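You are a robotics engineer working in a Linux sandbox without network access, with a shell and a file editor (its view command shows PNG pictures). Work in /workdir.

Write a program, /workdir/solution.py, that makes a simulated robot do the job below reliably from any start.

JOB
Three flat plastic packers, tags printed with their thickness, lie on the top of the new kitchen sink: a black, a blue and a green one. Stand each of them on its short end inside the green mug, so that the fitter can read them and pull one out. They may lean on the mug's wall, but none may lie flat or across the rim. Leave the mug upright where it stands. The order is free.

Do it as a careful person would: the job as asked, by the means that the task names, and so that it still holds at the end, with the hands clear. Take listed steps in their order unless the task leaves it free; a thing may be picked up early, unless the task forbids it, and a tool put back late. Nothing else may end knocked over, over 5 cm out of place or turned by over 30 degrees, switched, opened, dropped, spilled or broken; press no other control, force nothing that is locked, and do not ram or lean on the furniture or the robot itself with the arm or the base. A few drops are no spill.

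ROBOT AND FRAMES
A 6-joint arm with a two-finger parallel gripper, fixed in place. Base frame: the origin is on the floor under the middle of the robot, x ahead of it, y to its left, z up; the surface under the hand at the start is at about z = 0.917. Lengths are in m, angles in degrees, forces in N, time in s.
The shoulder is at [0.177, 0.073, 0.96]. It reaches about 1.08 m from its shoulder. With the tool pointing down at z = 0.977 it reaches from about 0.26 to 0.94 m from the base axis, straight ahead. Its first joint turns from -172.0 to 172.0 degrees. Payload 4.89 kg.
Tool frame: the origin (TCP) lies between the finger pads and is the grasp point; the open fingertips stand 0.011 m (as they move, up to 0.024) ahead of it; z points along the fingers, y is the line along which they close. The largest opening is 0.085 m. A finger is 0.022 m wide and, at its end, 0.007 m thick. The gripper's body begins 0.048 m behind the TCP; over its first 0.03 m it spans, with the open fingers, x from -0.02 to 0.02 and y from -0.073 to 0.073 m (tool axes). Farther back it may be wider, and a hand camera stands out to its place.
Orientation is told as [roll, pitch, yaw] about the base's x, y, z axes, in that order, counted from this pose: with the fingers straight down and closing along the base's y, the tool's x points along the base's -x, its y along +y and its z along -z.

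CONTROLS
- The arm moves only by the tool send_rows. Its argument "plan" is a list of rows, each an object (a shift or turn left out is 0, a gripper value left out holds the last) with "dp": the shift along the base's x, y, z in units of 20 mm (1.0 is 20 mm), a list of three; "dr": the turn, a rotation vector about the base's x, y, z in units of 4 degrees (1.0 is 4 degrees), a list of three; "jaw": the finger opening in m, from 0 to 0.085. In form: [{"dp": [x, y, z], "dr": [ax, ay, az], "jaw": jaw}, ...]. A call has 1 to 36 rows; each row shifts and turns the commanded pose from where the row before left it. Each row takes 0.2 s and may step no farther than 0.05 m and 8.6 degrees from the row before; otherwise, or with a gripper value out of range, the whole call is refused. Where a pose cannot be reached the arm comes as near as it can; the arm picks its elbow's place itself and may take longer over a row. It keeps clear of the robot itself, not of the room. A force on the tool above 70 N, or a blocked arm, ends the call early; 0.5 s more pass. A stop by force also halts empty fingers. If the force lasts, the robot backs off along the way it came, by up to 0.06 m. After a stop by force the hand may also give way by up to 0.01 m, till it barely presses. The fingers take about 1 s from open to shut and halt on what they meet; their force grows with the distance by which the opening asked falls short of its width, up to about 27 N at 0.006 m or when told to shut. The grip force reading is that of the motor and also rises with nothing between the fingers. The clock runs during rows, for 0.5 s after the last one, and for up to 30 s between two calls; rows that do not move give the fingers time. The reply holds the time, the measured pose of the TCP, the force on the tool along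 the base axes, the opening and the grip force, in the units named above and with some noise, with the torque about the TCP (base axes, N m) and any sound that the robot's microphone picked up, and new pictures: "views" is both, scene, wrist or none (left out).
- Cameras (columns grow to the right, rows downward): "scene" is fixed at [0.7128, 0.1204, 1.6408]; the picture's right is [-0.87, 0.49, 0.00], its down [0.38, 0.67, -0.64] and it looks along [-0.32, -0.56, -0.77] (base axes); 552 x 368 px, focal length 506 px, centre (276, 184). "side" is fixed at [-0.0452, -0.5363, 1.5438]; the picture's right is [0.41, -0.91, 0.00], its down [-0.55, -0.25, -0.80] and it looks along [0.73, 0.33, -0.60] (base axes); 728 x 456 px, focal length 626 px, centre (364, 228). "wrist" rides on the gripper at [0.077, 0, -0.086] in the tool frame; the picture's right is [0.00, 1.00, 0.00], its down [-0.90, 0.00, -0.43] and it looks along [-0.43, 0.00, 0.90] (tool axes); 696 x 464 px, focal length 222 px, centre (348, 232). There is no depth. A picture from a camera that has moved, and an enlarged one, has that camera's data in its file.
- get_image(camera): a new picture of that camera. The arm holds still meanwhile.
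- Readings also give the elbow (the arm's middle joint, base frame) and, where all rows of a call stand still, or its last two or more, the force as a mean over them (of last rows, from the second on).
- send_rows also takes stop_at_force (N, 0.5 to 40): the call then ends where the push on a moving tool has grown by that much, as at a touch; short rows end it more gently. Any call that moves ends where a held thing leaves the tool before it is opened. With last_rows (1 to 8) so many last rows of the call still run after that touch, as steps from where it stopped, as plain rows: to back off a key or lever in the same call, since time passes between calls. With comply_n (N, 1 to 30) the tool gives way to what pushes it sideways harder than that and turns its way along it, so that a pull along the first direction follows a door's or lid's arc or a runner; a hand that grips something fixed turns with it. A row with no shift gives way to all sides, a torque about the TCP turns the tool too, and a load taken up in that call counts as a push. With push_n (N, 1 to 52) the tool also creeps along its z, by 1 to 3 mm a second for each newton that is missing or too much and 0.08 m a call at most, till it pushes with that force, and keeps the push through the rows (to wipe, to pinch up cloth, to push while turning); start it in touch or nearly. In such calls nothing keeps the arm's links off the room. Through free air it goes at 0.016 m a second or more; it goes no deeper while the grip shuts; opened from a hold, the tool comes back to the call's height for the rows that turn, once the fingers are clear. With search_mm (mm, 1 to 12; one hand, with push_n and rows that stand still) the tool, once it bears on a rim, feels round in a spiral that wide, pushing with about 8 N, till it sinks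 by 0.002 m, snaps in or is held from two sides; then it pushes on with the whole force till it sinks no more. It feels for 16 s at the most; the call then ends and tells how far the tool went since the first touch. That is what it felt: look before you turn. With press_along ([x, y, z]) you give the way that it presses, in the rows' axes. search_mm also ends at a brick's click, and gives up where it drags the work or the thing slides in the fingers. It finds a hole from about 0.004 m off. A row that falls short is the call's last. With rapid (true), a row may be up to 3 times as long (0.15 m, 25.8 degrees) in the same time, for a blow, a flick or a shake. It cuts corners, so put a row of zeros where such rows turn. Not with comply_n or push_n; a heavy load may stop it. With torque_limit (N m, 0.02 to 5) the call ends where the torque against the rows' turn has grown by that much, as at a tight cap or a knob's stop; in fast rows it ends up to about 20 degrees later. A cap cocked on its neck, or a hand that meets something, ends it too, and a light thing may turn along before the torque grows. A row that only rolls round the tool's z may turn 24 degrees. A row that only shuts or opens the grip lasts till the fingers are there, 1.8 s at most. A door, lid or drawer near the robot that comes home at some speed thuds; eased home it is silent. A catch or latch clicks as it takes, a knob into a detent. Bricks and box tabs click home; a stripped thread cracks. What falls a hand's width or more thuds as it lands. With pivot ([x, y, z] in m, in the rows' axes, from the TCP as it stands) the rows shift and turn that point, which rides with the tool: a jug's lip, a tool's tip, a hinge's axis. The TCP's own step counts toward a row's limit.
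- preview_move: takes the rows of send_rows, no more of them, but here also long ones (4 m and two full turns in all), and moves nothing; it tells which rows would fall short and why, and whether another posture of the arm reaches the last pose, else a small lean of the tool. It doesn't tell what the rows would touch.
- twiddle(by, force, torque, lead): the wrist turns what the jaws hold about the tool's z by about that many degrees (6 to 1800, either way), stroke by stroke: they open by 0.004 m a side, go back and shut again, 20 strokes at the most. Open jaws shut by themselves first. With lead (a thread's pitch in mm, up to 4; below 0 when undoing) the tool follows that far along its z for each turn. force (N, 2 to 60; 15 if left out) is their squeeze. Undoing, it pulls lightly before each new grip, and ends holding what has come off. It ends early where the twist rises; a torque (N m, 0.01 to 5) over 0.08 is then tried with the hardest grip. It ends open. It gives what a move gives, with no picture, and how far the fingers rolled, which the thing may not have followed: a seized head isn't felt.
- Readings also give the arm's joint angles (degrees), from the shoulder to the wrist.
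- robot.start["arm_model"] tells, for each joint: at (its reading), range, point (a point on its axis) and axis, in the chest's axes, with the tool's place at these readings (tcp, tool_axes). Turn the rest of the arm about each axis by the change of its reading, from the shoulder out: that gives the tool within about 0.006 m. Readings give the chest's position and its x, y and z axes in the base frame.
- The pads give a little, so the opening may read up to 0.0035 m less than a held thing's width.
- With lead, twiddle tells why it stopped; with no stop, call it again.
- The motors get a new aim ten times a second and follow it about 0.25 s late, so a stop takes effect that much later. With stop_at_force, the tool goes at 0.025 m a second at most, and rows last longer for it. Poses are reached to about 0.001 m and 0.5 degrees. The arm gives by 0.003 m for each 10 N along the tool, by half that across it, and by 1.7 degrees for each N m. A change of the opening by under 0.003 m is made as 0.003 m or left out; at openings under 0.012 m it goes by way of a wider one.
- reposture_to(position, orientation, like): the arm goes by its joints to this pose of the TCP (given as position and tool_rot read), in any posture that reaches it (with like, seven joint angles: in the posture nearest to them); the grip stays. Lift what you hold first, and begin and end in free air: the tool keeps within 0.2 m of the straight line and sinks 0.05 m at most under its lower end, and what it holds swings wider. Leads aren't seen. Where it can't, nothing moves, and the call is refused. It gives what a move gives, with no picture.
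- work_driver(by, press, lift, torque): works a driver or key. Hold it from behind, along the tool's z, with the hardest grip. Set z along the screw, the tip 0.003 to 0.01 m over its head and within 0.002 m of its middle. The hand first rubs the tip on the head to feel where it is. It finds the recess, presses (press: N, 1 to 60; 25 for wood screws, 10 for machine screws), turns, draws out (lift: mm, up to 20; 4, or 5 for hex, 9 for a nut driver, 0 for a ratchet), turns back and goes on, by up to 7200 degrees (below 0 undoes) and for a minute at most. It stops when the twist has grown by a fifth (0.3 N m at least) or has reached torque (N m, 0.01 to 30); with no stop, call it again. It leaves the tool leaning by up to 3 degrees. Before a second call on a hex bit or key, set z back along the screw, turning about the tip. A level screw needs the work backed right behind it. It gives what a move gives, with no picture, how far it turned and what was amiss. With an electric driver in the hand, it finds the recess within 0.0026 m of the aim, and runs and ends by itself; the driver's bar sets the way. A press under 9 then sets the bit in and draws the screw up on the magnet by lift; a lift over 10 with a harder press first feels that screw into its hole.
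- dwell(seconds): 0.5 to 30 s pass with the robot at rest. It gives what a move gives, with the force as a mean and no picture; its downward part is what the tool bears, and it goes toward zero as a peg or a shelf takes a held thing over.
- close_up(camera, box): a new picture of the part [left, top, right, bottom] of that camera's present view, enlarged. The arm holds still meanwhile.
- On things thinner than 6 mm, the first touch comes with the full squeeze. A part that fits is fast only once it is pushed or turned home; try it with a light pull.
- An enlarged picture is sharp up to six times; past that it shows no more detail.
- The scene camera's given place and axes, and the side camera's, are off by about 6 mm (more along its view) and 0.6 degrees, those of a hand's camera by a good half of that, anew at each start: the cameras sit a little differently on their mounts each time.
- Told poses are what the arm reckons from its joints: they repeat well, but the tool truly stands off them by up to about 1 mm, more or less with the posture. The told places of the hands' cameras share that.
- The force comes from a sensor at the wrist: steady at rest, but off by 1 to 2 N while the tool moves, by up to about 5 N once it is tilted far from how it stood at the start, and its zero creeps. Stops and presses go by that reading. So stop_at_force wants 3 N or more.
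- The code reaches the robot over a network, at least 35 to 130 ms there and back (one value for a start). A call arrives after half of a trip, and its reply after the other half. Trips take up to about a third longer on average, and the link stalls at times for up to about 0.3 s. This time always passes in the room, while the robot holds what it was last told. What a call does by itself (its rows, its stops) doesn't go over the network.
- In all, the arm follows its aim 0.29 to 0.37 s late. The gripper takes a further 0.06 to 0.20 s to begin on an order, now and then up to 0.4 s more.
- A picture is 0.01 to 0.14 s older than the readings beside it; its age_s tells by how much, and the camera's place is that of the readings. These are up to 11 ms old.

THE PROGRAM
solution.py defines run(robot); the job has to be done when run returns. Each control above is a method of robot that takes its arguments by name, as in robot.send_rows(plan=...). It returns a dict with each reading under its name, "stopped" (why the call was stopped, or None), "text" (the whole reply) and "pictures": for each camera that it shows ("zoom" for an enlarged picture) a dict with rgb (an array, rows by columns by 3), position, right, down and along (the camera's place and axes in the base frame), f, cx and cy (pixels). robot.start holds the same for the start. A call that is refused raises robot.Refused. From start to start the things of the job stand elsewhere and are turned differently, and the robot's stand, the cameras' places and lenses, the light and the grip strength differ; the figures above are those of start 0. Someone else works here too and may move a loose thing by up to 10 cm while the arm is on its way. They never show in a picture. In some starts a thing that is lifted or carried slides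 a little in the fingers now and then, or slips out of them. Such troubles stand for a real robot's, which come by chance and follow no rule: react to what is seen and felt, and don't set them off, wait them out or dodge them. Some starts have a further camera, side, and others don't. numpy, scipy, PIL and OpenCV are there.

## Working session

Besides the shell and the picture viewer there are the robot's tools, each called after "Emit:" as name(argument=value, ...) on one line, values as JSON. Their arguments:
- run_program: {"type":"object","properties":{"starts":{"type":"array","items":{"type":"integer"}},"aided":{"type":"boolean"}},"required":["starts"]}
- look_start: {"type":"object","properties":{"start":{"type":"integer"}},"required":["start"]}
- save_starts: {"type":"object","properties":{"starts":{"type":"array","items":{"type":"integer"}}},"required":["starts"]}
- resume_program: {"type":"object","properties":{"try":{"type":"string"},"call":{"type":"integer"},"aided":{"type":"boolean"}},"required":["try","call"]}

Start 0 reads:
time_s: 0.0
position: [0.4371, -0.3503, 1.157]
tool_rot: [0.0, 0.0, 0.0]
contact_force: [0.0, 0.0, 0.0]
wrist_torque: [0.0, 0.0, 0.0]
gripper_width: 0.0851
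grasp_force: 0.0
joint angles: [-58.0, 0.7, 0.0, 87.3, 88.0, 90.0, -58.0]
elbow: [0.0692, -0.001, 1.385]
chest position: [-0.0001, -0.0001, 0.9602]
chest axes: [[1.0, 0.0002, 0.0], [-0.0002, 1.0, 0.0], [0.0, 0.0, 1.0]]
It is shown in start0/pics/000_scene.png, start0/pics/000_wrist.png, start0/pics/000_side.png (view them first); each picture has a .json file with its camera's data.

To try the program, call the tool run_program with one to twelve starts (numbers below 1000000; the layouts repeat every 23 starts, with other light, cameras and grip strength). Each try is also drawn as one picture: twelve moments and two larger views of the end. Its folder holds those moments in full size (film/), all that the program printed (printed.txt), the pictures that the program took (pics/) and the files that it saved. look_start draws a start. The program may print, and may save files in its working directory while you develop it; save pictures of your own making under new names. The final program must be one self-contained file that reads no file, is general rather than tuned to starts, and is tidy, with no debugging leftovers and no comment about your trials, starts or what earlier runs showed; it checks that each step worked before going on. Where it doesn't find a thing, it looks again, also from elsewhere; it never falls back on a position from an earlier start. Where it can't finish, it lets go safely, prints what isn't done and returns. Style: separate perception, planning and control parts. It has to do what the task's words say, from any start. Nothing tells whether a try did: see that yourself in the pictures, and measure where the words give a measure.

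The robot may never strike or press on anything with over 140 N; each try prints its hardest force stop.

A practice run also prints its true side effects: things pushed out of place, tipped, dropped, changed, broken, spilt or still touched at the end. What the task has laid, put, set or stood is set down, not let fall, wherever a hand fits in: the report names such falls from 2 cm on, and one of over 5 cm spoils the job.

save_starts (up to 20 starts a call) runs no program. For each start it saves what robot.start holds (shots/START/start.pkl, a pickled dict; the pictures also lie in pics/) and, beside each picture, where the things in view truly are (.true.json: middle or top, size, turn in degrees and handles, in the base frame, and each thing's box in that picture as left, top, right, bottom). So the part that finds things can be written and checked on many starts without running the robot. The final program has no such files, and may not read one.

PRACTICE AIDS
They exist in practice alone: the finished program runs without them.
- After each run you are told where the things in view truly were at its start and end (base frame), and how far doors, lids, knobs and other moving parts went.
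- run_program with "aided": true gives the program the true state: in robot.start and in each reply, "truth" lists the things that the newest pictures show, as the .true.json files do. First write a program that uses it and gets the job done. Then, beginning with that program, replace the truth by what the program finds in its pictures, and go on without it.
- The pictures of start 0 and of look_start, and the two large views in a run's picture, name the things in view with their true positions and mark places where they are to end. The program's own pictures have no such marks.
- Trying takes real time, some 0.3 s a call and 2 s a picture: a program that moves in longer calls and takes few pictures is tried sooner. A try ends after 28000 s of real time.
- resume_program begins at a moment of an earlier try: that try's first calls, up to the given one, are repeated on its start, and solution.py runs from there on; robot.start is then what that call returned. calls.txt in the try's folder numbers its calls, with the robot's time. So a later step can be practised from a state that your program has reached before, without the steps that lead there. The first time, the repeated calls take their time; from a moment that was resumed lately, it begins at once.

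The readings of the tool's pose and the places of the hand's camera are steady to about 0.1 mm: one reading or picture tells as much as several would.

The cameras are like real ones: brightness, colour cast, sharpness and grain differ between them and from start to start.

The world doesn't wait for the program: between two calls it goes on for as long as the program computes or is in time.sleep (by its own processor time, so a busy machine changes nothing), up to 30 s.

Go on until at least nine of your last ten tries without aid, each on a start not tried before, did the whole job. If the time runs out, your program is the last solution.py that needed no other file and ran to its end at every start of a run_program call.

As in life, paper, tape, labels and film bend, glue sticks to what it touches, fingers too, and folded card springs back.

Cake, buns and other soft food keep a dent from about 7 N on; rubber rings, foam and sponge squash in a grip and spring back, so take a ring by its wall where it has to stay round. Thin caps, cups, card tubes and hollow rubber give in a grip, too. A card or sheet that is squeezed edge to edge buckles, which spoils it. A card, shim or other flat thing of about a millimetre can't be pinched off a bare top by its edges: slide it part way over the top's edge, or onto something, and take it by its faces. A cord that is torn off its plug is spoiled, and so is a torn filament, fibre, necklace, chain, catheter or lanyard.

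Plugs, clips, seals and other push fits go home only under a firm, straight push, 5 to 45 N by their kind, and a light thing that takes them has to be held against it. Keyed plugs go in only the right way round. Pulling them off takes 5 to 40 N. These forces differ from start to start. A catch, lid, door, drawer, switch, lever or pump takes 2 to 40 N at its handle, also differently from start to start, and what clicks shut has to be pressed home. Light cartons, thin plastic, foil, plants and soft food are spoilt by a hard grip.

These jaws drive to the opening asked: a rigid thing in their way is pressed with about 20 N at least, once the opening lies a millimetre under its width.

```bash
cd /workdir; ls -laR . | head -50; cat start0/pics/*.json; nproc; free -g; python3 -c "import numpy, scipy, cv2, PIL; print(numpy.__version__, scipy.__version__, cv2.__version__, PIL.__version__)"; pip list 2>/dev/null
```

```text
.:
total 16
drwxr-xr-x  4 agent agent 4096 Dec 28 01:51 .
drwxr-xr-x 22 root  root  4096 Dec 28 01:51 ..
drwxr-xr-x  2 agent agent 4096 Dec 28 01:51 pics
drwxr-xr-x  3 agent agent 4096 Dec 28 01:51 start0

./pics:
total 8
drwxr-xr-x 2 agent agent 4096 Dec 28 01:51 .
drwxr-xr-x 4 agent agent 4096 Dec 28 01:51 ..

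./start0:
total 12
drwxr-xr-x 3 agent agent 4096 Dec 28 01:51 .
drwxr-xr-x 4 agent agent 4096 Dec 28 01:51 ..
drwxr-xr-x 2 agent agent 4096 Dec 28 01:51 pics

./start0/pics:
total 1220
drwxr-xr-x 2 agent agent   4096 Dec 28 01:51 .
drwxr-xr-x 3 agent agent   4096 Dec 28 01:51 ..
-rw-r--r-- 1 agent agent    196 Jan  1  1970 000_scene.json
-rw-r--r-- 1 agent agent 307132 Jan  1  1970 000_scene.png
-rw-r--r-- 1 agent agent    199 Jan  1  1970 000_side.json
-rw-r--r-- 1 agent agent 484611 Jan  1  1970 000_side.png
-rw-r--r-- 1 agent agent    194 Jan  1  1970 000_wrist.json
-rw-r--r-- 1 agent agent 431542 Jan  1  1970 000_wrist.png
{"position": [0.7128, 0.1204, 1.6408], "right": [-0.8707, 0.4917, 0.0], "down": [0.3766, 0.6668, -0.6431], "along": [-0.3162, -0.56, -0.7658], "f": 505.5, "cx": 276.0, "cy": 184.0, "age_s": 0.028}{"position": [-0.0452, -0.5363, 1.5438], "right": [0.411, -0.9117, 0.0], "down": [-0.5452, -0.2458, -0.8015], "along": [0.7307, 0.3294, -0.5981], "f": 626.4, "cx": 364.0, "cy": 228.0, "age_s": 0.047}{"position": [0.361, -0.3501, 1.2431], "right": [-0.0012, 1.0, 0.0017], "down": [0.9026, 0.0005, 0.4305], "along": [0.4305, 0.002, -0.9026], "f": 221.8, "cx": 348.0, "cy": 232.0, "age_s": 0.027}2
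               total        used        free      shared  buff/cache   available
Mem:               3           0           3           0           0           3
Swap:              0           0           0
2.3.5 1.16.1 4.12.0 12.3.0
```

View /workdir/start0/pics/000_scene.png

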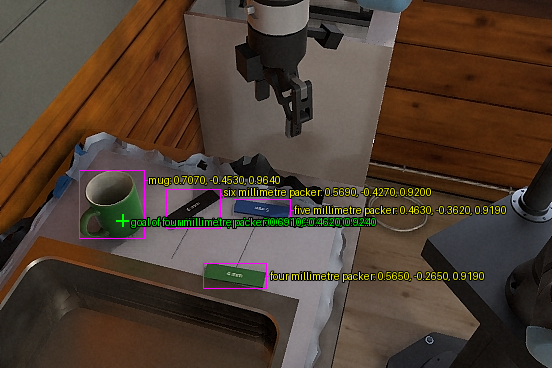

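View /workdir/start0/pics/000_wrist.png

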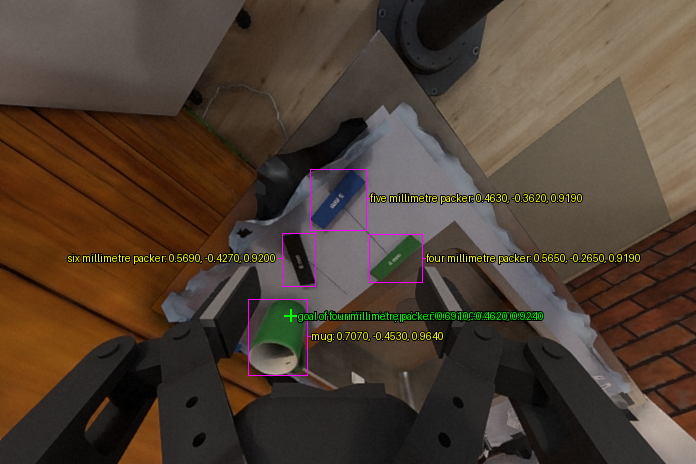

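View /workdir/start0/pics/000_side.png

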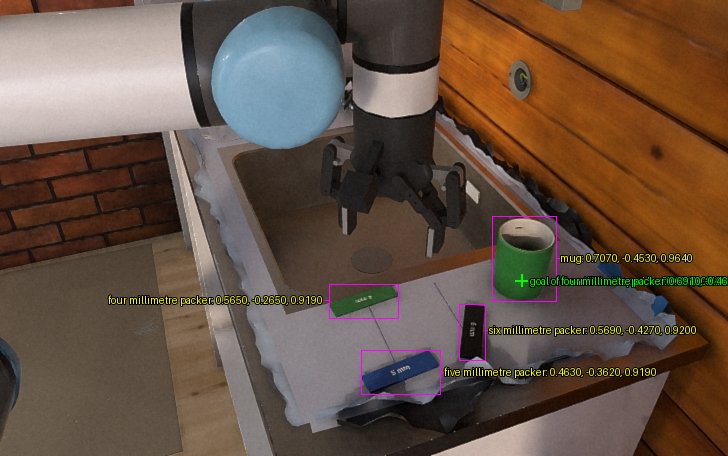

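Emit:
save_starts(starts=[0,1,2,3,4,5,6,7,8,9,10,11,12,13,14,15,16,17,18,19])

```text
shots/0: start.pkl, pics/000_scene.true.json, pics/000_wrist.true.json, pics/000_side.true.json
shots/1: start.pkl, pics/000_scene.true.json, pics/000_wrist.true.json, pics/000_side.true.json
shots/2: start.pkl, pics/000_scene.true.json, pics/000_wrist.true.json, pics/000_side.true.json
shots/3: start.pkl, pics/000_scene.true.json, pics/000_wrist.true.json, pics/000_side.true.json
shots/4: start.pkl, pics/000_scene.true.json, pics/000_wrist.true.json, pics/000_side.true.json
shots/5: start.pkl, pics/000_scene.true.json, pics/000_wrist.true.json, pics/000_side.true.json
shots/6: start.pkl, pics/000_scene.true.json, pics/000_wrist.true.json, pics/000_side.true.json
shots/7: start.pkl, pics/000_scene.true.json, pics/000_wrist.true.json, pics/000_side.true.json
shots/8: start.pkl, pics/000_scene.true.json, pics/000_wrist.true.json, pics/000_side.true.json
shots/9: start.pkl, pics/000_scene.true.json, pics/000_wrist.true.json, pics/000_side.true.json
shots/10: start.pkl, pics/000_scene.true.json, pics/000_wrist.true.json, pics/000_side.true.json
shots/11: start.pkl, pics/000_scene.true.json, pics/000_wrist.true.json, pics/000_side.true.json
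shots/12: start.pkl, pics/000_scene.true.json, pics/000_wrist.true.json, pics/000_side.true.json
shots/13: start.pkl, pics/000_scene.true.json, pics/000_wrist.true.json, pics/000_side.true.json
shots/14: start.pkl, pics/000_scene.true.json, pics/000_wrist.true.json, pics/000_side.true.json
shots/15: start.pkl, pics/000_scene.true.json, pics/000_wrist.true.json, pics/000_side.true.json
shots/16: start.pkl, pics/000_scene.true.json, pics/000_wrist.true.json, pics/000_side.true.json
shots/17: start.pkl, pics/000_scene.true.json, pics/000_wrist.true.json, pics/000_side.true.json
shots/18: start.pkl, pics/000_scene.true.json, pics/000_wrist.true.json, pics/000_side.true.json
shots/19: start.pkl, pics/000_scene.true.json, pics/000_wrist.true.json, pics/000_side.true.json
```

```bash
cd /workdir; ls shots/0 shots/0/pics shots/1/pics; cat shots/0/pics/000_scene.true.json; echo; python3 -c "
import pickle
s=pickle.load(open('shots/0/start.pkl','rb'))
for k,v in s.items():
    if k=='pictures':
        for c,p in v.items():
            print(c,{a:(b if a!='rgb' else b.shape) for a,b in p.items()})
    else: print(k,':',v)
"
```

```text
shots/0:
pics
start.pkl

shots/0/pics:
000_scene.json
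000_scene.png
000_scene.true.json
000_side.json
000_side.png
000_side.true.json
000_wrist.json
000_wrist.png
000_wrist.true.json

shots/1/pics:
000_scene.json
000_scene.png
000_scene.true.json
000_side.json
000_side.png
000_side.true.json
000_wrist.json
000_wrist.png
000_wrist.true.json
{"time_s": 0.0, "things": [{"name": "six millimetre packer", "centre": [0.569, -0.427, 0.92], "size": [0.1, 0.028, 0.006], "yaw": -168.0, "tilt": 0, "foot_top_z": [0.917, 0.923], "box": [166, 189, 220, 228]}, {"name": "mug2", "top": [0.691, -0.462, 0.924], "size": [0.051, 0.051], "yaw": 27.0}, {"name": "five millimetre packer", "centre": [0.463, -0.362, 0.919], "size": [0.1, 0.028, 0.005], "yaw": -40.0, "tilt": 0, "foot_top_z": [0.917, 0.922], "box": [233, 199, 290, 221]}, {"name": "four millimetre packer", "centre": [0.565, -0.265, 0.919], "size": [0.1, 0.028, 0.004], "yaw": 140.0, "tilt": 0, "foot_top_z": [0.917, 0.921], "box": [203, 263, 266, 288]}, {"name": "mug", "centre": [0.707, -0.453, 0.964], "size": [0.116, 0.078, 0.095], "yaw": 27.0, "tilt": 0, "foot_top_z": [0.917, 1.012], "handles": [[0.754, -0.429, 0.972]], "box": [79, 170, 144, 238]}]}
stopped : None
text : time_s: 0.0
position: [0.4371, -0.3503, 1.157]
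tool_rot: [0.0, 0.0, 0.0]
contact_force: [0.0, 0.0, 0.0]
wrist_torque: [0.0, 0.0, 0.0]
gripper_width: 0.0851
grasp_force: 0.0
joint angles: [-58.0, 0.7, 0.0, 87.3, 88.0, 90.0, -58.0]
elbow: [0.0692, -0.001, 1.385]
chest position: [-0.0001, -0.0001, 0.9602]
chest axes: [[1.0, 0.0002, 0.0], [-0.0002, 1.0, 0.0], [0.0, 0.0, 1.0]]
time_s : 0.0
position : [0.4371, -0.3503, 1.157]
tool_rot : [0.0, 0.0, 0.0]
contact_force : [0.0, 0.0, 0.0]
wrist_torque : [0.0, 0.0, 0.0]
gripper_width : 0.0851
grasp_force : 0.0
joint angles : [-58.0, 0.7, 0.0, 87.3, 88.0, 90.0, -58.0]
elbow : [0.0692, -0.001, 1.385]
chest position : [-0.0001, -0.0001, 0.9602]
chest axes : [[1.0, 0.0002, 0.0], [-0.0002, 1.0, 0.0], [0.0, 0.0, 1.0]]
scene {'position': array([0.7128, 0.1204, 1.6408]), 'right': array([-0.8707,  0.4917,  0.    ]), 'down': array([ 0.3766,  0.6668, -0.6431]), 'along': array([-0.3162, -0.56  , -0.7658]), 'f': 505.5, 'cx': 276.0, 'cy': 184.0, 'age_s': 0.028, 'rgb': (368, 552, 3)}
wrist {'position': array([ 0.361 , -0.3501,  1.2431]), 'right': array([-0.0012,  1.    ,  0.0017]), 'down': array([9.026e-01, 5.000e-04, 4.305e-01]), 'along': array([ 0.4305,  0.002 , -0.9026]), 'f': 221.8, 'cx': 348.0, 'cy': 232.0, 'age_s': 0.027, 'rgb': (464, 696, 3)}
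side {'position': array([-0.0452, -0.5363,  1.5438]), 'right': array([ 0.411 , -0.9117,  0.    ]), 'down': array([-0.5452, -0.2458, -0.8015]), 'along': array([ 0.7307,  0.3294, -0.5981]), 'f': 626.4, 'cx': 364.0, 'cy': 228.0, 'age_s': 0.047, 'rgb': (456, 728, 3)}
arm_model : {'at': [-57.97, 0.71, 0.0, 87.27, 88.01, 90.03, -58.0], 'range': [[-170.0, 170.0], [-95.0, 112.0], [0.0, 0.0], [2.0, 164.0], [-66.0, 273.0], [-170.0, 170.0], [-175.0, 175.0]], 'point': [[0.06, 0.0, 0.0], [0.177, 0.0732, 0.0], [0.177, 0.0732, 0.0], [0.0687, -0.0008, 0.425], [0.2765, -0.3329, 0.4388], [0.3842, -0.2655, 0.4388], [0.4372, -0.3504, 0.3388]], 'axis': [[0.0, 0.0, 1.0], [0.8478, 0.5304, 0.0], [0.0, 0.0, 0.0], [0.8478, 0.5304, 0.0], [-0.8478, -0.5304, 0.0], [-0.5304, 0.8478, -0.0005], [-0.0002, -0.0007, -1.0]], 'slides': [False, False, False, False, False, False, False], 'tcp': [0.4372, -0.3505, 0.1968], 'tool_axes': [[-1.0, -0.0006, 0.0002], [-0.0006, 1.0, -0.0007], [-0.0002, -0.0007, -1.0]]}
```

Emit:
save_starts(starts=[20,21,22,23,24,25,26,27,28,29,30,31,32,33,34,35,36,37,38,39])

```text
shots/20: start.pkl, pics/000_scene.true.json, pics/000_wrist.true.json, pics/000_side.true.json
shots/21: start.pkl, pics/000_scene.true.json, pics/000_wrist.true.json, pics/000_side.true.json
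shots/22: start.pkl, pics/000_scene.true.json, pics/000_wrist.true.json, pics/000_side.true.json
shots/23: start.pkl, pics/000_scene.true.json, pics/000_wrist.true.json, pics/000_side.true.json
shots/24: start.pkl, pics/000_scene.true.json, pics/000_wrist.true.json, pics/000_side.true.json
shots/25: start.pkl, pics/000_scene.true.json, pics/000_wrist.true.json, pics/000_side.true.json
shots/26: start.pkl, pics/000_scene.true.json, pics/000_wrist.true.json, pics/000_side.true.json
shots/27: start.pkl, pics/000_scene.true.json, pics/000_wrist.true.json, pics/000_side.true.json
shots/28: start.pkl, pics/000_scene.true.json, pics/000_wrist.true.json, pics/000_side.true.json
shots/29: start.pkl, pics/000_scene.true.json, pics/000_wrist.true.json, pics/000_side.true.json
shots/30: start.pkl, pics/000_scene.true.json, pics/000_wrist.true.json, pics/000_side.true.json
shots/31: start.pkl, pics/000_scene.true.json, pics/000_wrist.true.json, pics/000_side.true.json
shots/32: start.pkl, pics/000_scene.true.json, pics/000_wrist.true.json, pics/000_side.true.json
shots/33: start.pkl, pics/000_scene.true.json, pics/000_wrist.true.json, pics/000_side.true.json
shots/34: start.pkl, pics/000_scene.true.json, pics/000_wrist.true.json, pics/000_side.true.json
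shots/35: start.pkl, pics/000_scene.true.json, pics/000_wrist.true.json, pics/000_side.true.json
shots/36: start.pkl, pics/000_scene.true.json, pics/000_wrist.true.json, pics/000_side.true.json
shots/37: start.pkl, pics/000_scene.true.json, pics/000_wrist.true.json, pics/000_side.true.json
shots/38: start.pkl, pics/000_scene.true.json, pics/000_wrist.true.json, pics/000_side.true.json
shots/39: start.pkl, pics/000_scene.true.json, pics/000_wrist.true.json, pics/000_side.true.json
```

```bash
cd /workdir; mkdir -p dev; cat > dev/common.py <<'E'
import pickle, json, numpy as np, glob
def load(n):
    s=pickle.load(open(f'/workdir/shots/{n}/start.pkl','rb'))
    t={}
    for f in glob.glob(f'/workdir/shots/{n}/pics/*.true.json'):
        for th in json.load(open(f))['things']:
            t[th['name']]=th
    return s,t
E
python3 -c "
import sys; sys.path.insert(0,'dev')
from common import *
for n in range(40):
    s,t=load(n)
    print(n,s['position'],s['tool_rot'],s['joint angles'],list(s['pictures']), s['chest position'],[ (p['f'],p['rgb'].shape[:2]) for p in s['pictures'].values()])
    for k,v in sorted(t.items()): print('    ',k[:6],v.get('centre',v.get('top')),v['size'],v['yaw'],v.get('foot_top_z'),v.get('handles',''))
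"
```

```text
0 [0.4371, -0.3503, 1.157] [0.0, 0.0, 0.0] [-58.0, 0.7, 0.0, 87.3, 88.0, 90.0, -58.0] ['scene', 'wrist', 'side'] [-0.0001, -0.0001, 0.9602] [(505.5, (368, 552)), (221.8, (464, 696)), (626.4, (456, 728))]
     five m [0.463, -0.362, 0.919] [0.1, 0.028, 0.005] -40.0 [0.917, 0.922] 
     four m [0.565, -0.265, 0.919] [0.1, 0.028, 0.004] 140.0 [0.917, 0.921] 
     mug [0.707, -0.453, 0.964] [0.116, 0.078, 0.095] 27.0 [0.917, 1.012] [[0.754, -0.429, 0.972]]
     mug2 [0.691, -0.462, 0.924] [0.051, 0.051] 27.0 None 
     six mi [0.569, -0.427, 0.92] [0.1, 0.028, 0.006] -168.0 [0.917, 0.923] 
1 [0.2735, -0.3385, 1.2314] [0.0, 0.0, 0.0] [-77.3, -13.8, 0.0, 88.9, 75.0, 90.0, -77.3] ['scene', 'wrist', 'side'] [0.0002, 0.0002, 0.96] [(505.5, (368, 552)), (221.8, (464, 696)), (626.4, (456, 728))]
     five m [0.46, -0.358, 0.919] [0.1, 0.028, 0.005] -36.0 [0.917, 0.922] 
     four m [0.518, -0.297, 0.919] [0.1, 0.028, 0.004] 137.0 [0.917, 0.921] 
     mug2 [0.663, -0.43, 0.924] [0.051, 0.051] -23.0 None 
     six mi [0.552, -0.522, 0.92] [0.1, 0.028, 0.006] -124.0 [0.917, 0.923] 
2 [0.2812, -0.4994, 1.1654] [0.0, 0.0, 0.0] [-80.4, 5.1, 0.0, 81.4, 86.5, 90.0, -80.4] ['scene', 'wrist', 'side'] [0.0001, -0.0001, 0.9601] [(505.5, (368, 552)), (221.8, (464, 696)), (626.4, (456, 728))]
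     five m [0.501, -0.264, 0.919] [0.1, 0.028, 0.005] -135.0 [0.917, 0.922] 
     four m [0.45, -0.189, 0.919] [0.1, 0.028, 0.004] -168.0 [0.917, 0.921] Traceback (most recent call last):
  File "<string>", line 7, in <module>
    for k,v in sorted(t.items()): print('    ',k[:6],v.get('centre',v.get('top')),v['size'],v['yaw'],v.get('foot_top_z'),v.get('handles',''))
                                                                                  ~^^^^^^^^
KeyError: 'size'
```

```bash
cd /workdir; python3 -c "
import sys; sys.path.insert(0,'dev')
from common import *
from PIL import Image, ImageDraw
for cam in ['scene','wrist','side']:
  for k in range(2):
    W,H=520,347
    im=Image.new('RGB',(W*4,H*3))
    for i in range(12):
        n=k*12+i
        s,t=load(n)
        if cam not in s['pictures']: continue
        a=Image.fromarray(s['pictures'][cam]['rgb']).resize((W,H))
        ImageDraw.Draw(a).text((5,5),str(n),fill=(255,255,0))
        im.paste(a,((i%4)*W,(i//4)*H))
    im.save(f'dev/m_{cam}{k}.png')
"
```

```text
(no output)
```

```bash
cd /workdir; python3 -c "
import sys; sys.path.insert(0,'dev')
from common import *
for n in range(26):
    s,t=load(n)
    print(n,s['position'],s['tool_rot'],s['joint angles'],list(s['pictures']))
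    for k,v in sorted(t.items()): print('    ',k[:6],v.get('centre',v.get('top')),v.get('size'),v.get('yaw'),v.get('foot_top_z'),v.get('handles','')) if 'size' in v else print('    ',v)
"
```

```text
0 [0.4371, -0.3503, 1.157] [0.0, 0.0, 0.0] [-58.0, 0.7, 0.0, 87.3, 88.0, 90.0, -58.0] ['scene', 'wrist', 'side']
     five m [0.463, -0.362, 0.919] [0.1, 0.028, 0.005] -40.0 [0.917, 0.922] 
     four m [0.565, -0.265, 0.919] [0.1, 0.028, 0.004] 140.0 [0.917, 0.921] 
     mug [0.707, -0.453, 0.964] [0.116, 0.078, 0.095] 27.0 [0.917, 1.012] [[0.754, -0.429, 0.972]]
     mug2 [0.691, -0.462, 0.924] [0.051, 0.051] 27.0 None 
     six mi [0.569, -0.427, 0.92] [0.1, 0.028, 0.006] -168.0 [0.917, 0.923] 
1 [0.2735, -0.3385, 1.2314] [0.0, 0.0, 0.0] [-77.3, -13.8, 0.0, 88.9, 75.0, 90.0, -77.3] ['scene', 'wrist', 'side']
     five m [0.46, -0.358, 0.919] [0.1, 0.028, 0.005] -36.0 [0.917, 0.922] 
     four m [0.518, -0.297, 0.919] [0.1, 0.028, 0.004] 137.0 [0.917, 0.921] 
     mug2 [0.663, -0.43, 0.924] [0.051, 0.051] -23.0 None 
     six mi [0.552, -0.522, 0.92] [0.1, 0.028, 0.006] -124.0 [0.917, 0.923] 
2 [0.2812, -0.4994, 1.1654] [0.0, 0.0, 0.0] [-80.4, 5.1, 0.0, 81.4, 86.5, 90.0, -80.4] ['scene', 'wrist', 'side']
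     five m [0.501, -0.264, 0.919] [0.1, 0.028, 0.005] -135.0 [0.917, 0.922] 
     four m [0.45, -0.189, 0.919] [0.1, 0.028, 0.004] -168.0 [0.917, 0.921] 
     {'name': 'hood visor', 'centre': [0.311, -0.703, 1.557], 'handles': [[0.236, -0.631, 1.52]], 'moves': 'slides', 'axis': [-0.71, 0.71, 0.0], 'now': 0.0, 'shut_open': [0.0, 0.15]}
     mug2 [0.681, -0.415, 0.924] [0.051, 0.051] 95.0 None 
     six mi [0.514, -0.397, 0.92] [0.1, 0.028, 0.006] -30.0 [0.917, 0.923] 
3 [0.5554, -0.1248, 1.1863] [0.0, 0.0, -0.1] [-29.3, 0.5, 0.0, 83.2, 83.7, 90.0, -29.2] ['scene', 'wrist', 'side']
     five m [0.487, -0.343, 0.919] [0.1, 0.028, 0.005] 103.0 [0.917, 0.922] 
     four m [0.518, -0.208, 0.919] [0.1, 0.028, 0.004] 140.0 [0.917, 0.921] 
     mug2 [0.617, -0.512, 0.924] [0.051, 0.051] -36.0 None 
     six mi [0.532, -0.286, 0.92] [0.1, 0.028, 0.006] 130.0 [0.917, 0.923] 
4 [0.4903, -0.2716, 1.2062] [0.0, 0.0, 0.0] [-47.5, 0.5, 0.0, 80.2, 80.7, 90.0, -47.5] ['scene', 'wrist', 'side']
     bar ha [0.785, -0.167, 1.43] [0.16, 0.036, 0.011] -134.0 [1.424, 1.437] 
     five m [0.439, -0.371, 0.919] [0.1, 0.028, 0.005] -154.0 [0.917, 0.922] 
     four m [0.514, -0.257, 0.919] [0.1, 0.028, 0.004] 139.0 [0.917, 0.921] 
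     mug [0.603, -0.432, 0.964] [0.116, 0.078, 0.095] 174.0 [0.917, 1.012] [[0.55, -0.427, 0.972]]
     mug2 [0.621, -0.434, 0.924] [0.051, 0.051] 174.0 None 
     six mi [0.404, -0.299, 0.92] [0.1, 0.028, 0.006] -126.0 [0.917, 0.923] 
5 [0.1342, -0.4549, 1.1918] [0.0, 0.0, 0.0] [-97.6, -6.4, 0.0, 88.8, 82.4, 90.0, -97.6] ['scene', 'wrist', 'side']
     five m [0.714, -0.399, 0.919] [0.1, 0.028, 0.005] 119.0 [0.917, 0.922] 
     four m [0.595, -0.344, 0.919] [0.1, 0.028, 0.004] 140.0 [0.917, 0.921] 
     mug2 [0.654, -0.515, 0.924] [0.051, 0.051] -102.0 None 
     six mi [0.574, -0.413, 0.92] [0.1, 0.028, 0.006] -43.0 [0.917, 0.923] 
6 [0.5314, -0.0038, 1.2042] [0.0, -0.1, 0.1] [-17.0, -4.8, 0.0, 85.5, 80.9, 90.0, -17.1] ['scene', 'wrist', 'side']
     five m [0.544, -0.315, 0.919] [0.1, 0.028, 0.005] 12.0 [0.917, 0.922] 
     four m [0.408, -0.337, 0.919] [0.1, 0.028, 0.004] -14.0 [0.917, 0.921] 
     mug2 [0.656, -0.559, 0.924] [0.051, 0.051] 9.0 None 
     six mi [0.559, -0.445, 0.92] [0.1, 0.028, 0.006] -167.0 [0.917, 0.923] 
7 [0.5363, -0.1639, 1.2145] [0.0, -0.1, 0.0] [-34.4, 0.0, 0.0, 79.5, 79.6, 90.0, -34.4] ['scene', 'wrist', 'side']
     five m [0.569, -0.31, 0.919] [0.1, 0.028, 0.005] 47.0 [0.917, 0.922] 
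     four m [0.46, -0.298, 0.919] [0.1, 0.028, 0.004] 158.0 [0.917, 0.921] 
     mug [0.601, -0.518, 0.964] [0.116, 0.078, 0.095] -59.0 [0.917, 1.012] [[0.629, -0.564, 0.972]]
     mug2 [0.592, -0.503, 0.924] [0.051, 0.051] -59.0 None 
     six mi [0.758, -0.43, 0.92] [0.1, 0.028, 0.006] -73.0 [0.917, 0.923] 
8 [0.2343, -0.4891, 1.1689] [0.1, 0.0, 0.0] [-85.3, 1.4, 0.0, 84.7, 86.1, 90.0, -85.4] ['scene', 'wrist', 'side']
     five m [0.579, -0.267, 0.919] [0.1, 0.028, 0.005] -86.0 [0.917, 0.922] 
     four m [0.479, -0.25, 0.919] [0.1, 0.028, 0.004] -145.0 [0.917, 0.921] 
     mug2 [0.763, -0.501, 0.924] [0.051, 0.051] -111.0 None 
     six mi [0.645, -0.407, 0.92] [0.1, 0.028, 0.006] 130.0 [0.917, 0.923] 
9 [0.0954, -0.4728, 1.1862] [-0.1, 0.0, 0.0] [-102.1, -4.7, 0.0, 88.2, 83.5, 90.0, -102.1] ['scene', 'wrist', 'side']
     five m [0.518, -0.307, 0.919] [0.1, 0.028, 0.005] 55.0 [0.917, 0.922] 
     four m [0.497, -0.409, 0.919] [0.1, 0.028, 0.004] 136.0 [0.917, 0.921] 
     mug2 [0.706, -0.454, 0.924] [0.051, 0.051] -75.0 None 
     six mi [0.572, -0.384, 0.92] [0.1, 0.028, 0.006] -66.0 [0.917, 0.923] 
10 [0.3786, -0.2565, 1.2293] [0.0, 0.0, 0.0] [-58.0, -12.7, 0.0, 88.4, 75.7, 90.0, -58.0] ['scene', 'wrist', 'side']
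     five m [0.523, -0.429, 0.919] [0.1, 0.028, 0.005] 30.0 [0.917, 0.922] 
     four m [0.417, -0.365, 0.919] [0.1, 0.028, 0.004] -34.0 [0.917, 0.921] 
     mug2 [0.633, -0.589, 0.924] [0.051, 0.051] 124.0 None 
     six mi [0.665, -0.472, 0.92] [0.1, 0.028, 0.006] 169.0 [0.917, 0.923] 
11 [0.466, 0.088, 1.2405] [0.0, 0.0, 0.0] [-6.6, -11.5, 0.0, 85.8, 74.4, 90.0, -6.6] ['scene', 'wrist', 'side']
     five m [0.538, -0.242, 0.919] [0.1, 0.028, 0.005] 3.0 [0.917, 0.922] 
     four m [0.385, -0.282, 0.919] [0.1, 0.028, 0.004] 134.0 [0.917, 0.921] 
     mug2 [0.608, -0.438, 0.924] [0.051, 0.051] -151.0 None 
     six mi [0.484, -0.328, 0.92] [0.1, 0.028, 0.006] -46.0 [0.917, 0.923] 
12 [0.1623, -0.5365, 1.136] [0.0, 0.1, 0.0] [-93.3, 5.1, 0.0, 85.7, 90.8, 90.1, -93.4] ['scene', 'wrist', 'side']
     five m [0.672, -0.382, 0.919] [0.1, 0.028, 0.005] -148.0 [0.917, 0.922] 
     four m [0.552, -0.316, 0.919] [0.1, 0.028, 0.004] 59.0 [0.917, 0.921] 
     six mi [0.576, -0.452, 0.92] [0.1, 0.028, 0.006] -117.0 [0.917, 0.923] 
13 [0.3819, -0.3069, 1.171] [0.1, 0.1, 0.1] [-61.2, -8.9, 0.0, 94.1, 85.0, 90.0, -61.3] ['scene', 'wrist', 'side']
     five m [0.405, -0.333, 0.919] [0.1, 0.028, 0.005] -30.0 [0.917, 0.922] 
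     four m [0.434, -0.257, 0.919] [0.1, 0.028, 0.004] 2.0 [0.917, 0.921] 
     mug [0.629, -0.459, 0.964] [0.116, 0.078, 0.095] -56.0 [0.917, 1.012] [[0.659, -0.503, 0.972]]
     mug2 [0.62, -0.444, 0.924] [0.051, 0.051] -56.0 None 
     six mi [0.549, -0.384, 0.92] [0.1, 0.028, 0.006] 67.0 [0.917, 0.923] 
14 [0.1261, -0.5158, 1.1477] [0.0, 0.0, 0.0] [-97.6, 1.4, 0.0, 87.9, 89.3, 90.0, -97.7] ['scene', 'wrist', 'side']
     five m [0.554, -0.315, 0.919] [0.1, 0.028, 0.005] -47.0 [0.917, 0.922] 
     four m [0.438, -0.292, 0.919] [0.1, 0.028, 0.004] -73.0 [0.917, 0.921] 
     six mi [0.595, -0.392, 0.92] [0.1, 0.028, 0.006] 42.0 [0.917, 0.923] 
15 [0.5575, 0.0941, 1.2163] [0.3, -0.1, -0.3] [-4.8, 0.3, 0.0, 78.9, 79.3, 89.7, -4.5] ['scene', 'wrist', 'side']
     five m [0.606, -0.491, 0.919] [0.1, 0.028, 0.005] -134.0 [0.917, 0.922] 
     four m [0.466, -0.322, 0.919] [0.1, 0.028, 0.004] 164.0 [0.917, 0.921] 
     mug2 [0.8, -0.504, 0.924] [0.051, 0.051] -145.0 None 
     six mi [0.571, -0.383, 0.92] [0.1, 0.028, 0.006] 174.0 [0.917, 0.923] 
16 [0.4539, -0.1383, 1.2355] [0.0, 0.0, 0.0] [-38.1, -11.4, 0.0, 86.4, 75.1, 90.0, -38.1] ['scene', 'wrist', 'side']
     five m [0.581, -0.199, 0.919] [0.1, 0.028, 0.005] -139.0 [0.917, 0.922] 
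     four m [0.472, -0.27, 0.919] [0.1, 0.028, 0.004] 134.0 [0.917, 0.921] 
     mug2 [0.644, -0.447, 0.924] [0.051, 0.051] 83.0 None 
     six mi [0.615, -0.288, 0.92] [0.1, 0.028, 0.006] -92.0 [0.917, 0.923] 
17 [0.4603, -0.1121, 1.2334] [0.0, -0.2, 0.2] [-34.5, -11.7, 0.0, 87.1, 75.5, 89.9, -34.7] ['scene', 'wrist', 'side']
     five m [0.462, -0.39, 0.919] [0.1, 0.028, 0.005] -148.0 [0.917, 0.922] 
     four m [0.487, -0.298, 0.919] [0.1, 0.028, 0.004] 140.0 [0.917, 0.921] 
     mug2 [0.643, -0.583, 0.924] [0.051, 0.051] 61.0 None 
     six mi [0.541, -0.479, 0.92] [0.1, 0.028, 0.006] 114.0 [0.917, 0.923] 
18 [0.2407, -0.4732, 1.219] [0.0, 0.0, 0.0] [-84.4, 0.5, 0.0, 78.3, 78.8, 90.0, -84.5] ['scene', 'wrist', 'side']
     five m [0.474, -0.336, 0.919] [0.1, 0.028, 0.005] 32.0 [0.917, 0.922] 
     four m [0.475, -0.258, 0.919] [0.1, 0.028, 0.004] 28.0 [0.917, 0.921] 
     {'name': 'hood visor', 'centre': [0.346, -0.738, 1.557], 'handles': [[0.271, -0.667, 1.52]], 'moves': 'slides', 'axis': [-0.71, 0.71, 0.0], 'now': 0.0, 'shut_open': [0.0, 0.15]}
     mug2 [0.717, -0.468, 0.924] [0.051, 0.051] -153.0 None 
     six mi [0.524, -0.401, 0.92] [0.1, 0.028, 0.006] -136.0 [0.917, 0.923] 
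19 [0.3604, -0.4437, 1.1567] [0.0, 0.0, 0.1] [-70.4, 3.6, 0.0, 84.2, 87.9, 90.0, -70.5] ['scene', 'wrist', 'side']
     five m [0.605, -0.451, 0.919] [0.1, 0.028, 0.005] -171.0 [0.917, 0.922] 
     four m [0.527, -0.358, 0.919] [0.1, 0.028, 0.004] 62.0 [0.917, 0.921] 
     mug [0.729, -0.408, 0.964] [0.116, 0.078, 0.095] 125.0 [0.917, 1.012] [[0.699, -0.364, 0.972]]
     mug2 [0.74, -0.423, 0.924] [0.051, 0.051] 125.0 None 
     six mi [0.615, -0.306, 0.92] [0.1, 0.028, 0.006] -34.0 [0.917, 0.923] 
20 [0.4943, -0.2705, 1.2365] [0.0, 0.0, 0.0] [-47.1, 1.8, 0.0, 74.4, 76.2, 90.0, -47.1] ['scene', 'wrist', 'side']
     five m [0.514, -0.357, 0.919] [0.1, 0.028, 0.005] 55.0 [0.917, 0.922] 
     four m [0.44, -0.273, 0.919] [0.1, 0.028, 0.004] 161.0 [0.917, 0.921] 
     mug [0.655, -0.504, 0.964] [0.116, 0.078, 0.095] 60.0 [0.917, 1.012] [[0.682, -0.457, 0.972]]
     mug2 [0.646, -0.519, 0.924] [0.051, 0.051] 60.0 None 
     six mi [0.654, -0.36, 0.92] [0.1, 0.028, 0.006] -135.0 [0.917, 0.923] 
21 [0.5356, -0.2866, 1.1638] [0.0, 0.0, 0.0] [-45.0, 6.4, 0.0, 80.1, 86.6, 90.0, -45.0] ['scene', 'wrist', 'side']
     five m [0.499, -0.411, 0.919] [0.1, 0.028, 0.005] 136.0 [0.917, 0.922] 
     four m [0.483, -0.231, 0.919] [0.1, 0.028, 0.004] -100.0 [0.917, 0.921] 
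     mug [0.674, -0.519, 0.964] [0.116, 0.078, 0.095] -119.0 [0.917, 1.012] [[0.648, -0.566, 0.972]]
     mug2 [0.683, -0.503, 0.924] [0.051, 0.051] -119.0 None 
     six mi [0.655, -0.346, 0.92] [0.1, 0.028, 0.006] 61.0 [0.917, 0.923] 
22 [0.5384, -0.1563, 1.2062] [0.0, 0.0, 0.0] [-33.6, -0.3, 0.0, 81.0, 80.8, 90.0, -33.6] ['scene', 'wrist', 'side']
     five m [0.414, -0.346, 0.919] [0.1, 0.028, 0.005] 137.0 [0.917, 0.922] 
     four m [0.486, -0.271, 0.919] [0.1, 0.028, 0.004] -178.0 [0.917, 0.921] 
     mug2 [0.702, -0.489, 0.924] [0.051, 0.051] -67.0 None 
     six mi [0.57, -0.532, 0.92] [0.1, 0.028, 0.006] 158.0 [0.917, 0.923] 
23 [0.4273, -0.0976, 1.2403] [0.0, -0.1, 0.0] [-35.6, -16.3, 0.0, 89.4, 73.1, 90.0, -35.6] ['scene', 'wrist', 'side']
     five m [0.463, -0.362, 0.919] [0.1, 0.028, 0.005] -40.0 [0.917, 0.922] 
     four m [0.565, -0.265, 0.919] [0.1, 0.028, 0.004] 140.0 [0.917, 0.921] 
     mug2 [0.691, -0.462, 0.924] [0.051, 0.051] 27.0 None 
     six mi [0.569, -0.427, 0.92] [0.1, 0.028, 0.006] -168.0 [0.917, 0.923] 
24 [0.3714, -0.3352, 1.1945] [0.0, 0.0, 0.1] [-64.2, -6.9, 0.0, 88.9, 82.0, 90.0, -64.3] ['scene', 'wrist', 'side']
     five m [0.46, -0.358, 0.919] [0.1, 0.028, 0.005] -36.0 [0.917, 0.922] 
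     four m [0.518, -0.297, 0.919] [0.1, 0.028, 0.004] 137.0 [0.917, 0.921] 
     mug [0.679, -0.438, 0.964] [0.116, 0.078, 0.095] -23.0 [0.917, 1.012] [[0.728, -0.459, 0.972]]
     six mi [0.552, -0.522, 0.92] [0.1, 0.028, 0.006] -124.0 [0.917, 0.923] 
25 [0.3616, -0.3467, 1.1578] [0.0, 0.0, 0.0] [-65.9, -7.0, 0.0, 94.4, 87.4, 90.0, -65.9] ['scene', 'wrist', 'side']
     five m [0.501, -0.264, 0.919] [0.1, 0.028, 0.005] -135.0 [0.917, 0.922] 
     four m [0.45, -0.189, 0.919] [0.1, 0.028, 0.004] -168.0 [0.917, 0.921] 
     mug [0.68, -0.397, 0.964] [0.116, 0.078, 0.095] 95.0 [0.917, 1.012] [[0.675, -0.344, 0.972]]
     mug2 [0.681, -0.415, 0.924] [0.051, 0.051] 95.0 None 
     six mi [0.514, -0.397, 0.92] [0.1, 0.028, 0.006] -30.0 [0.917, 0.923] 
```

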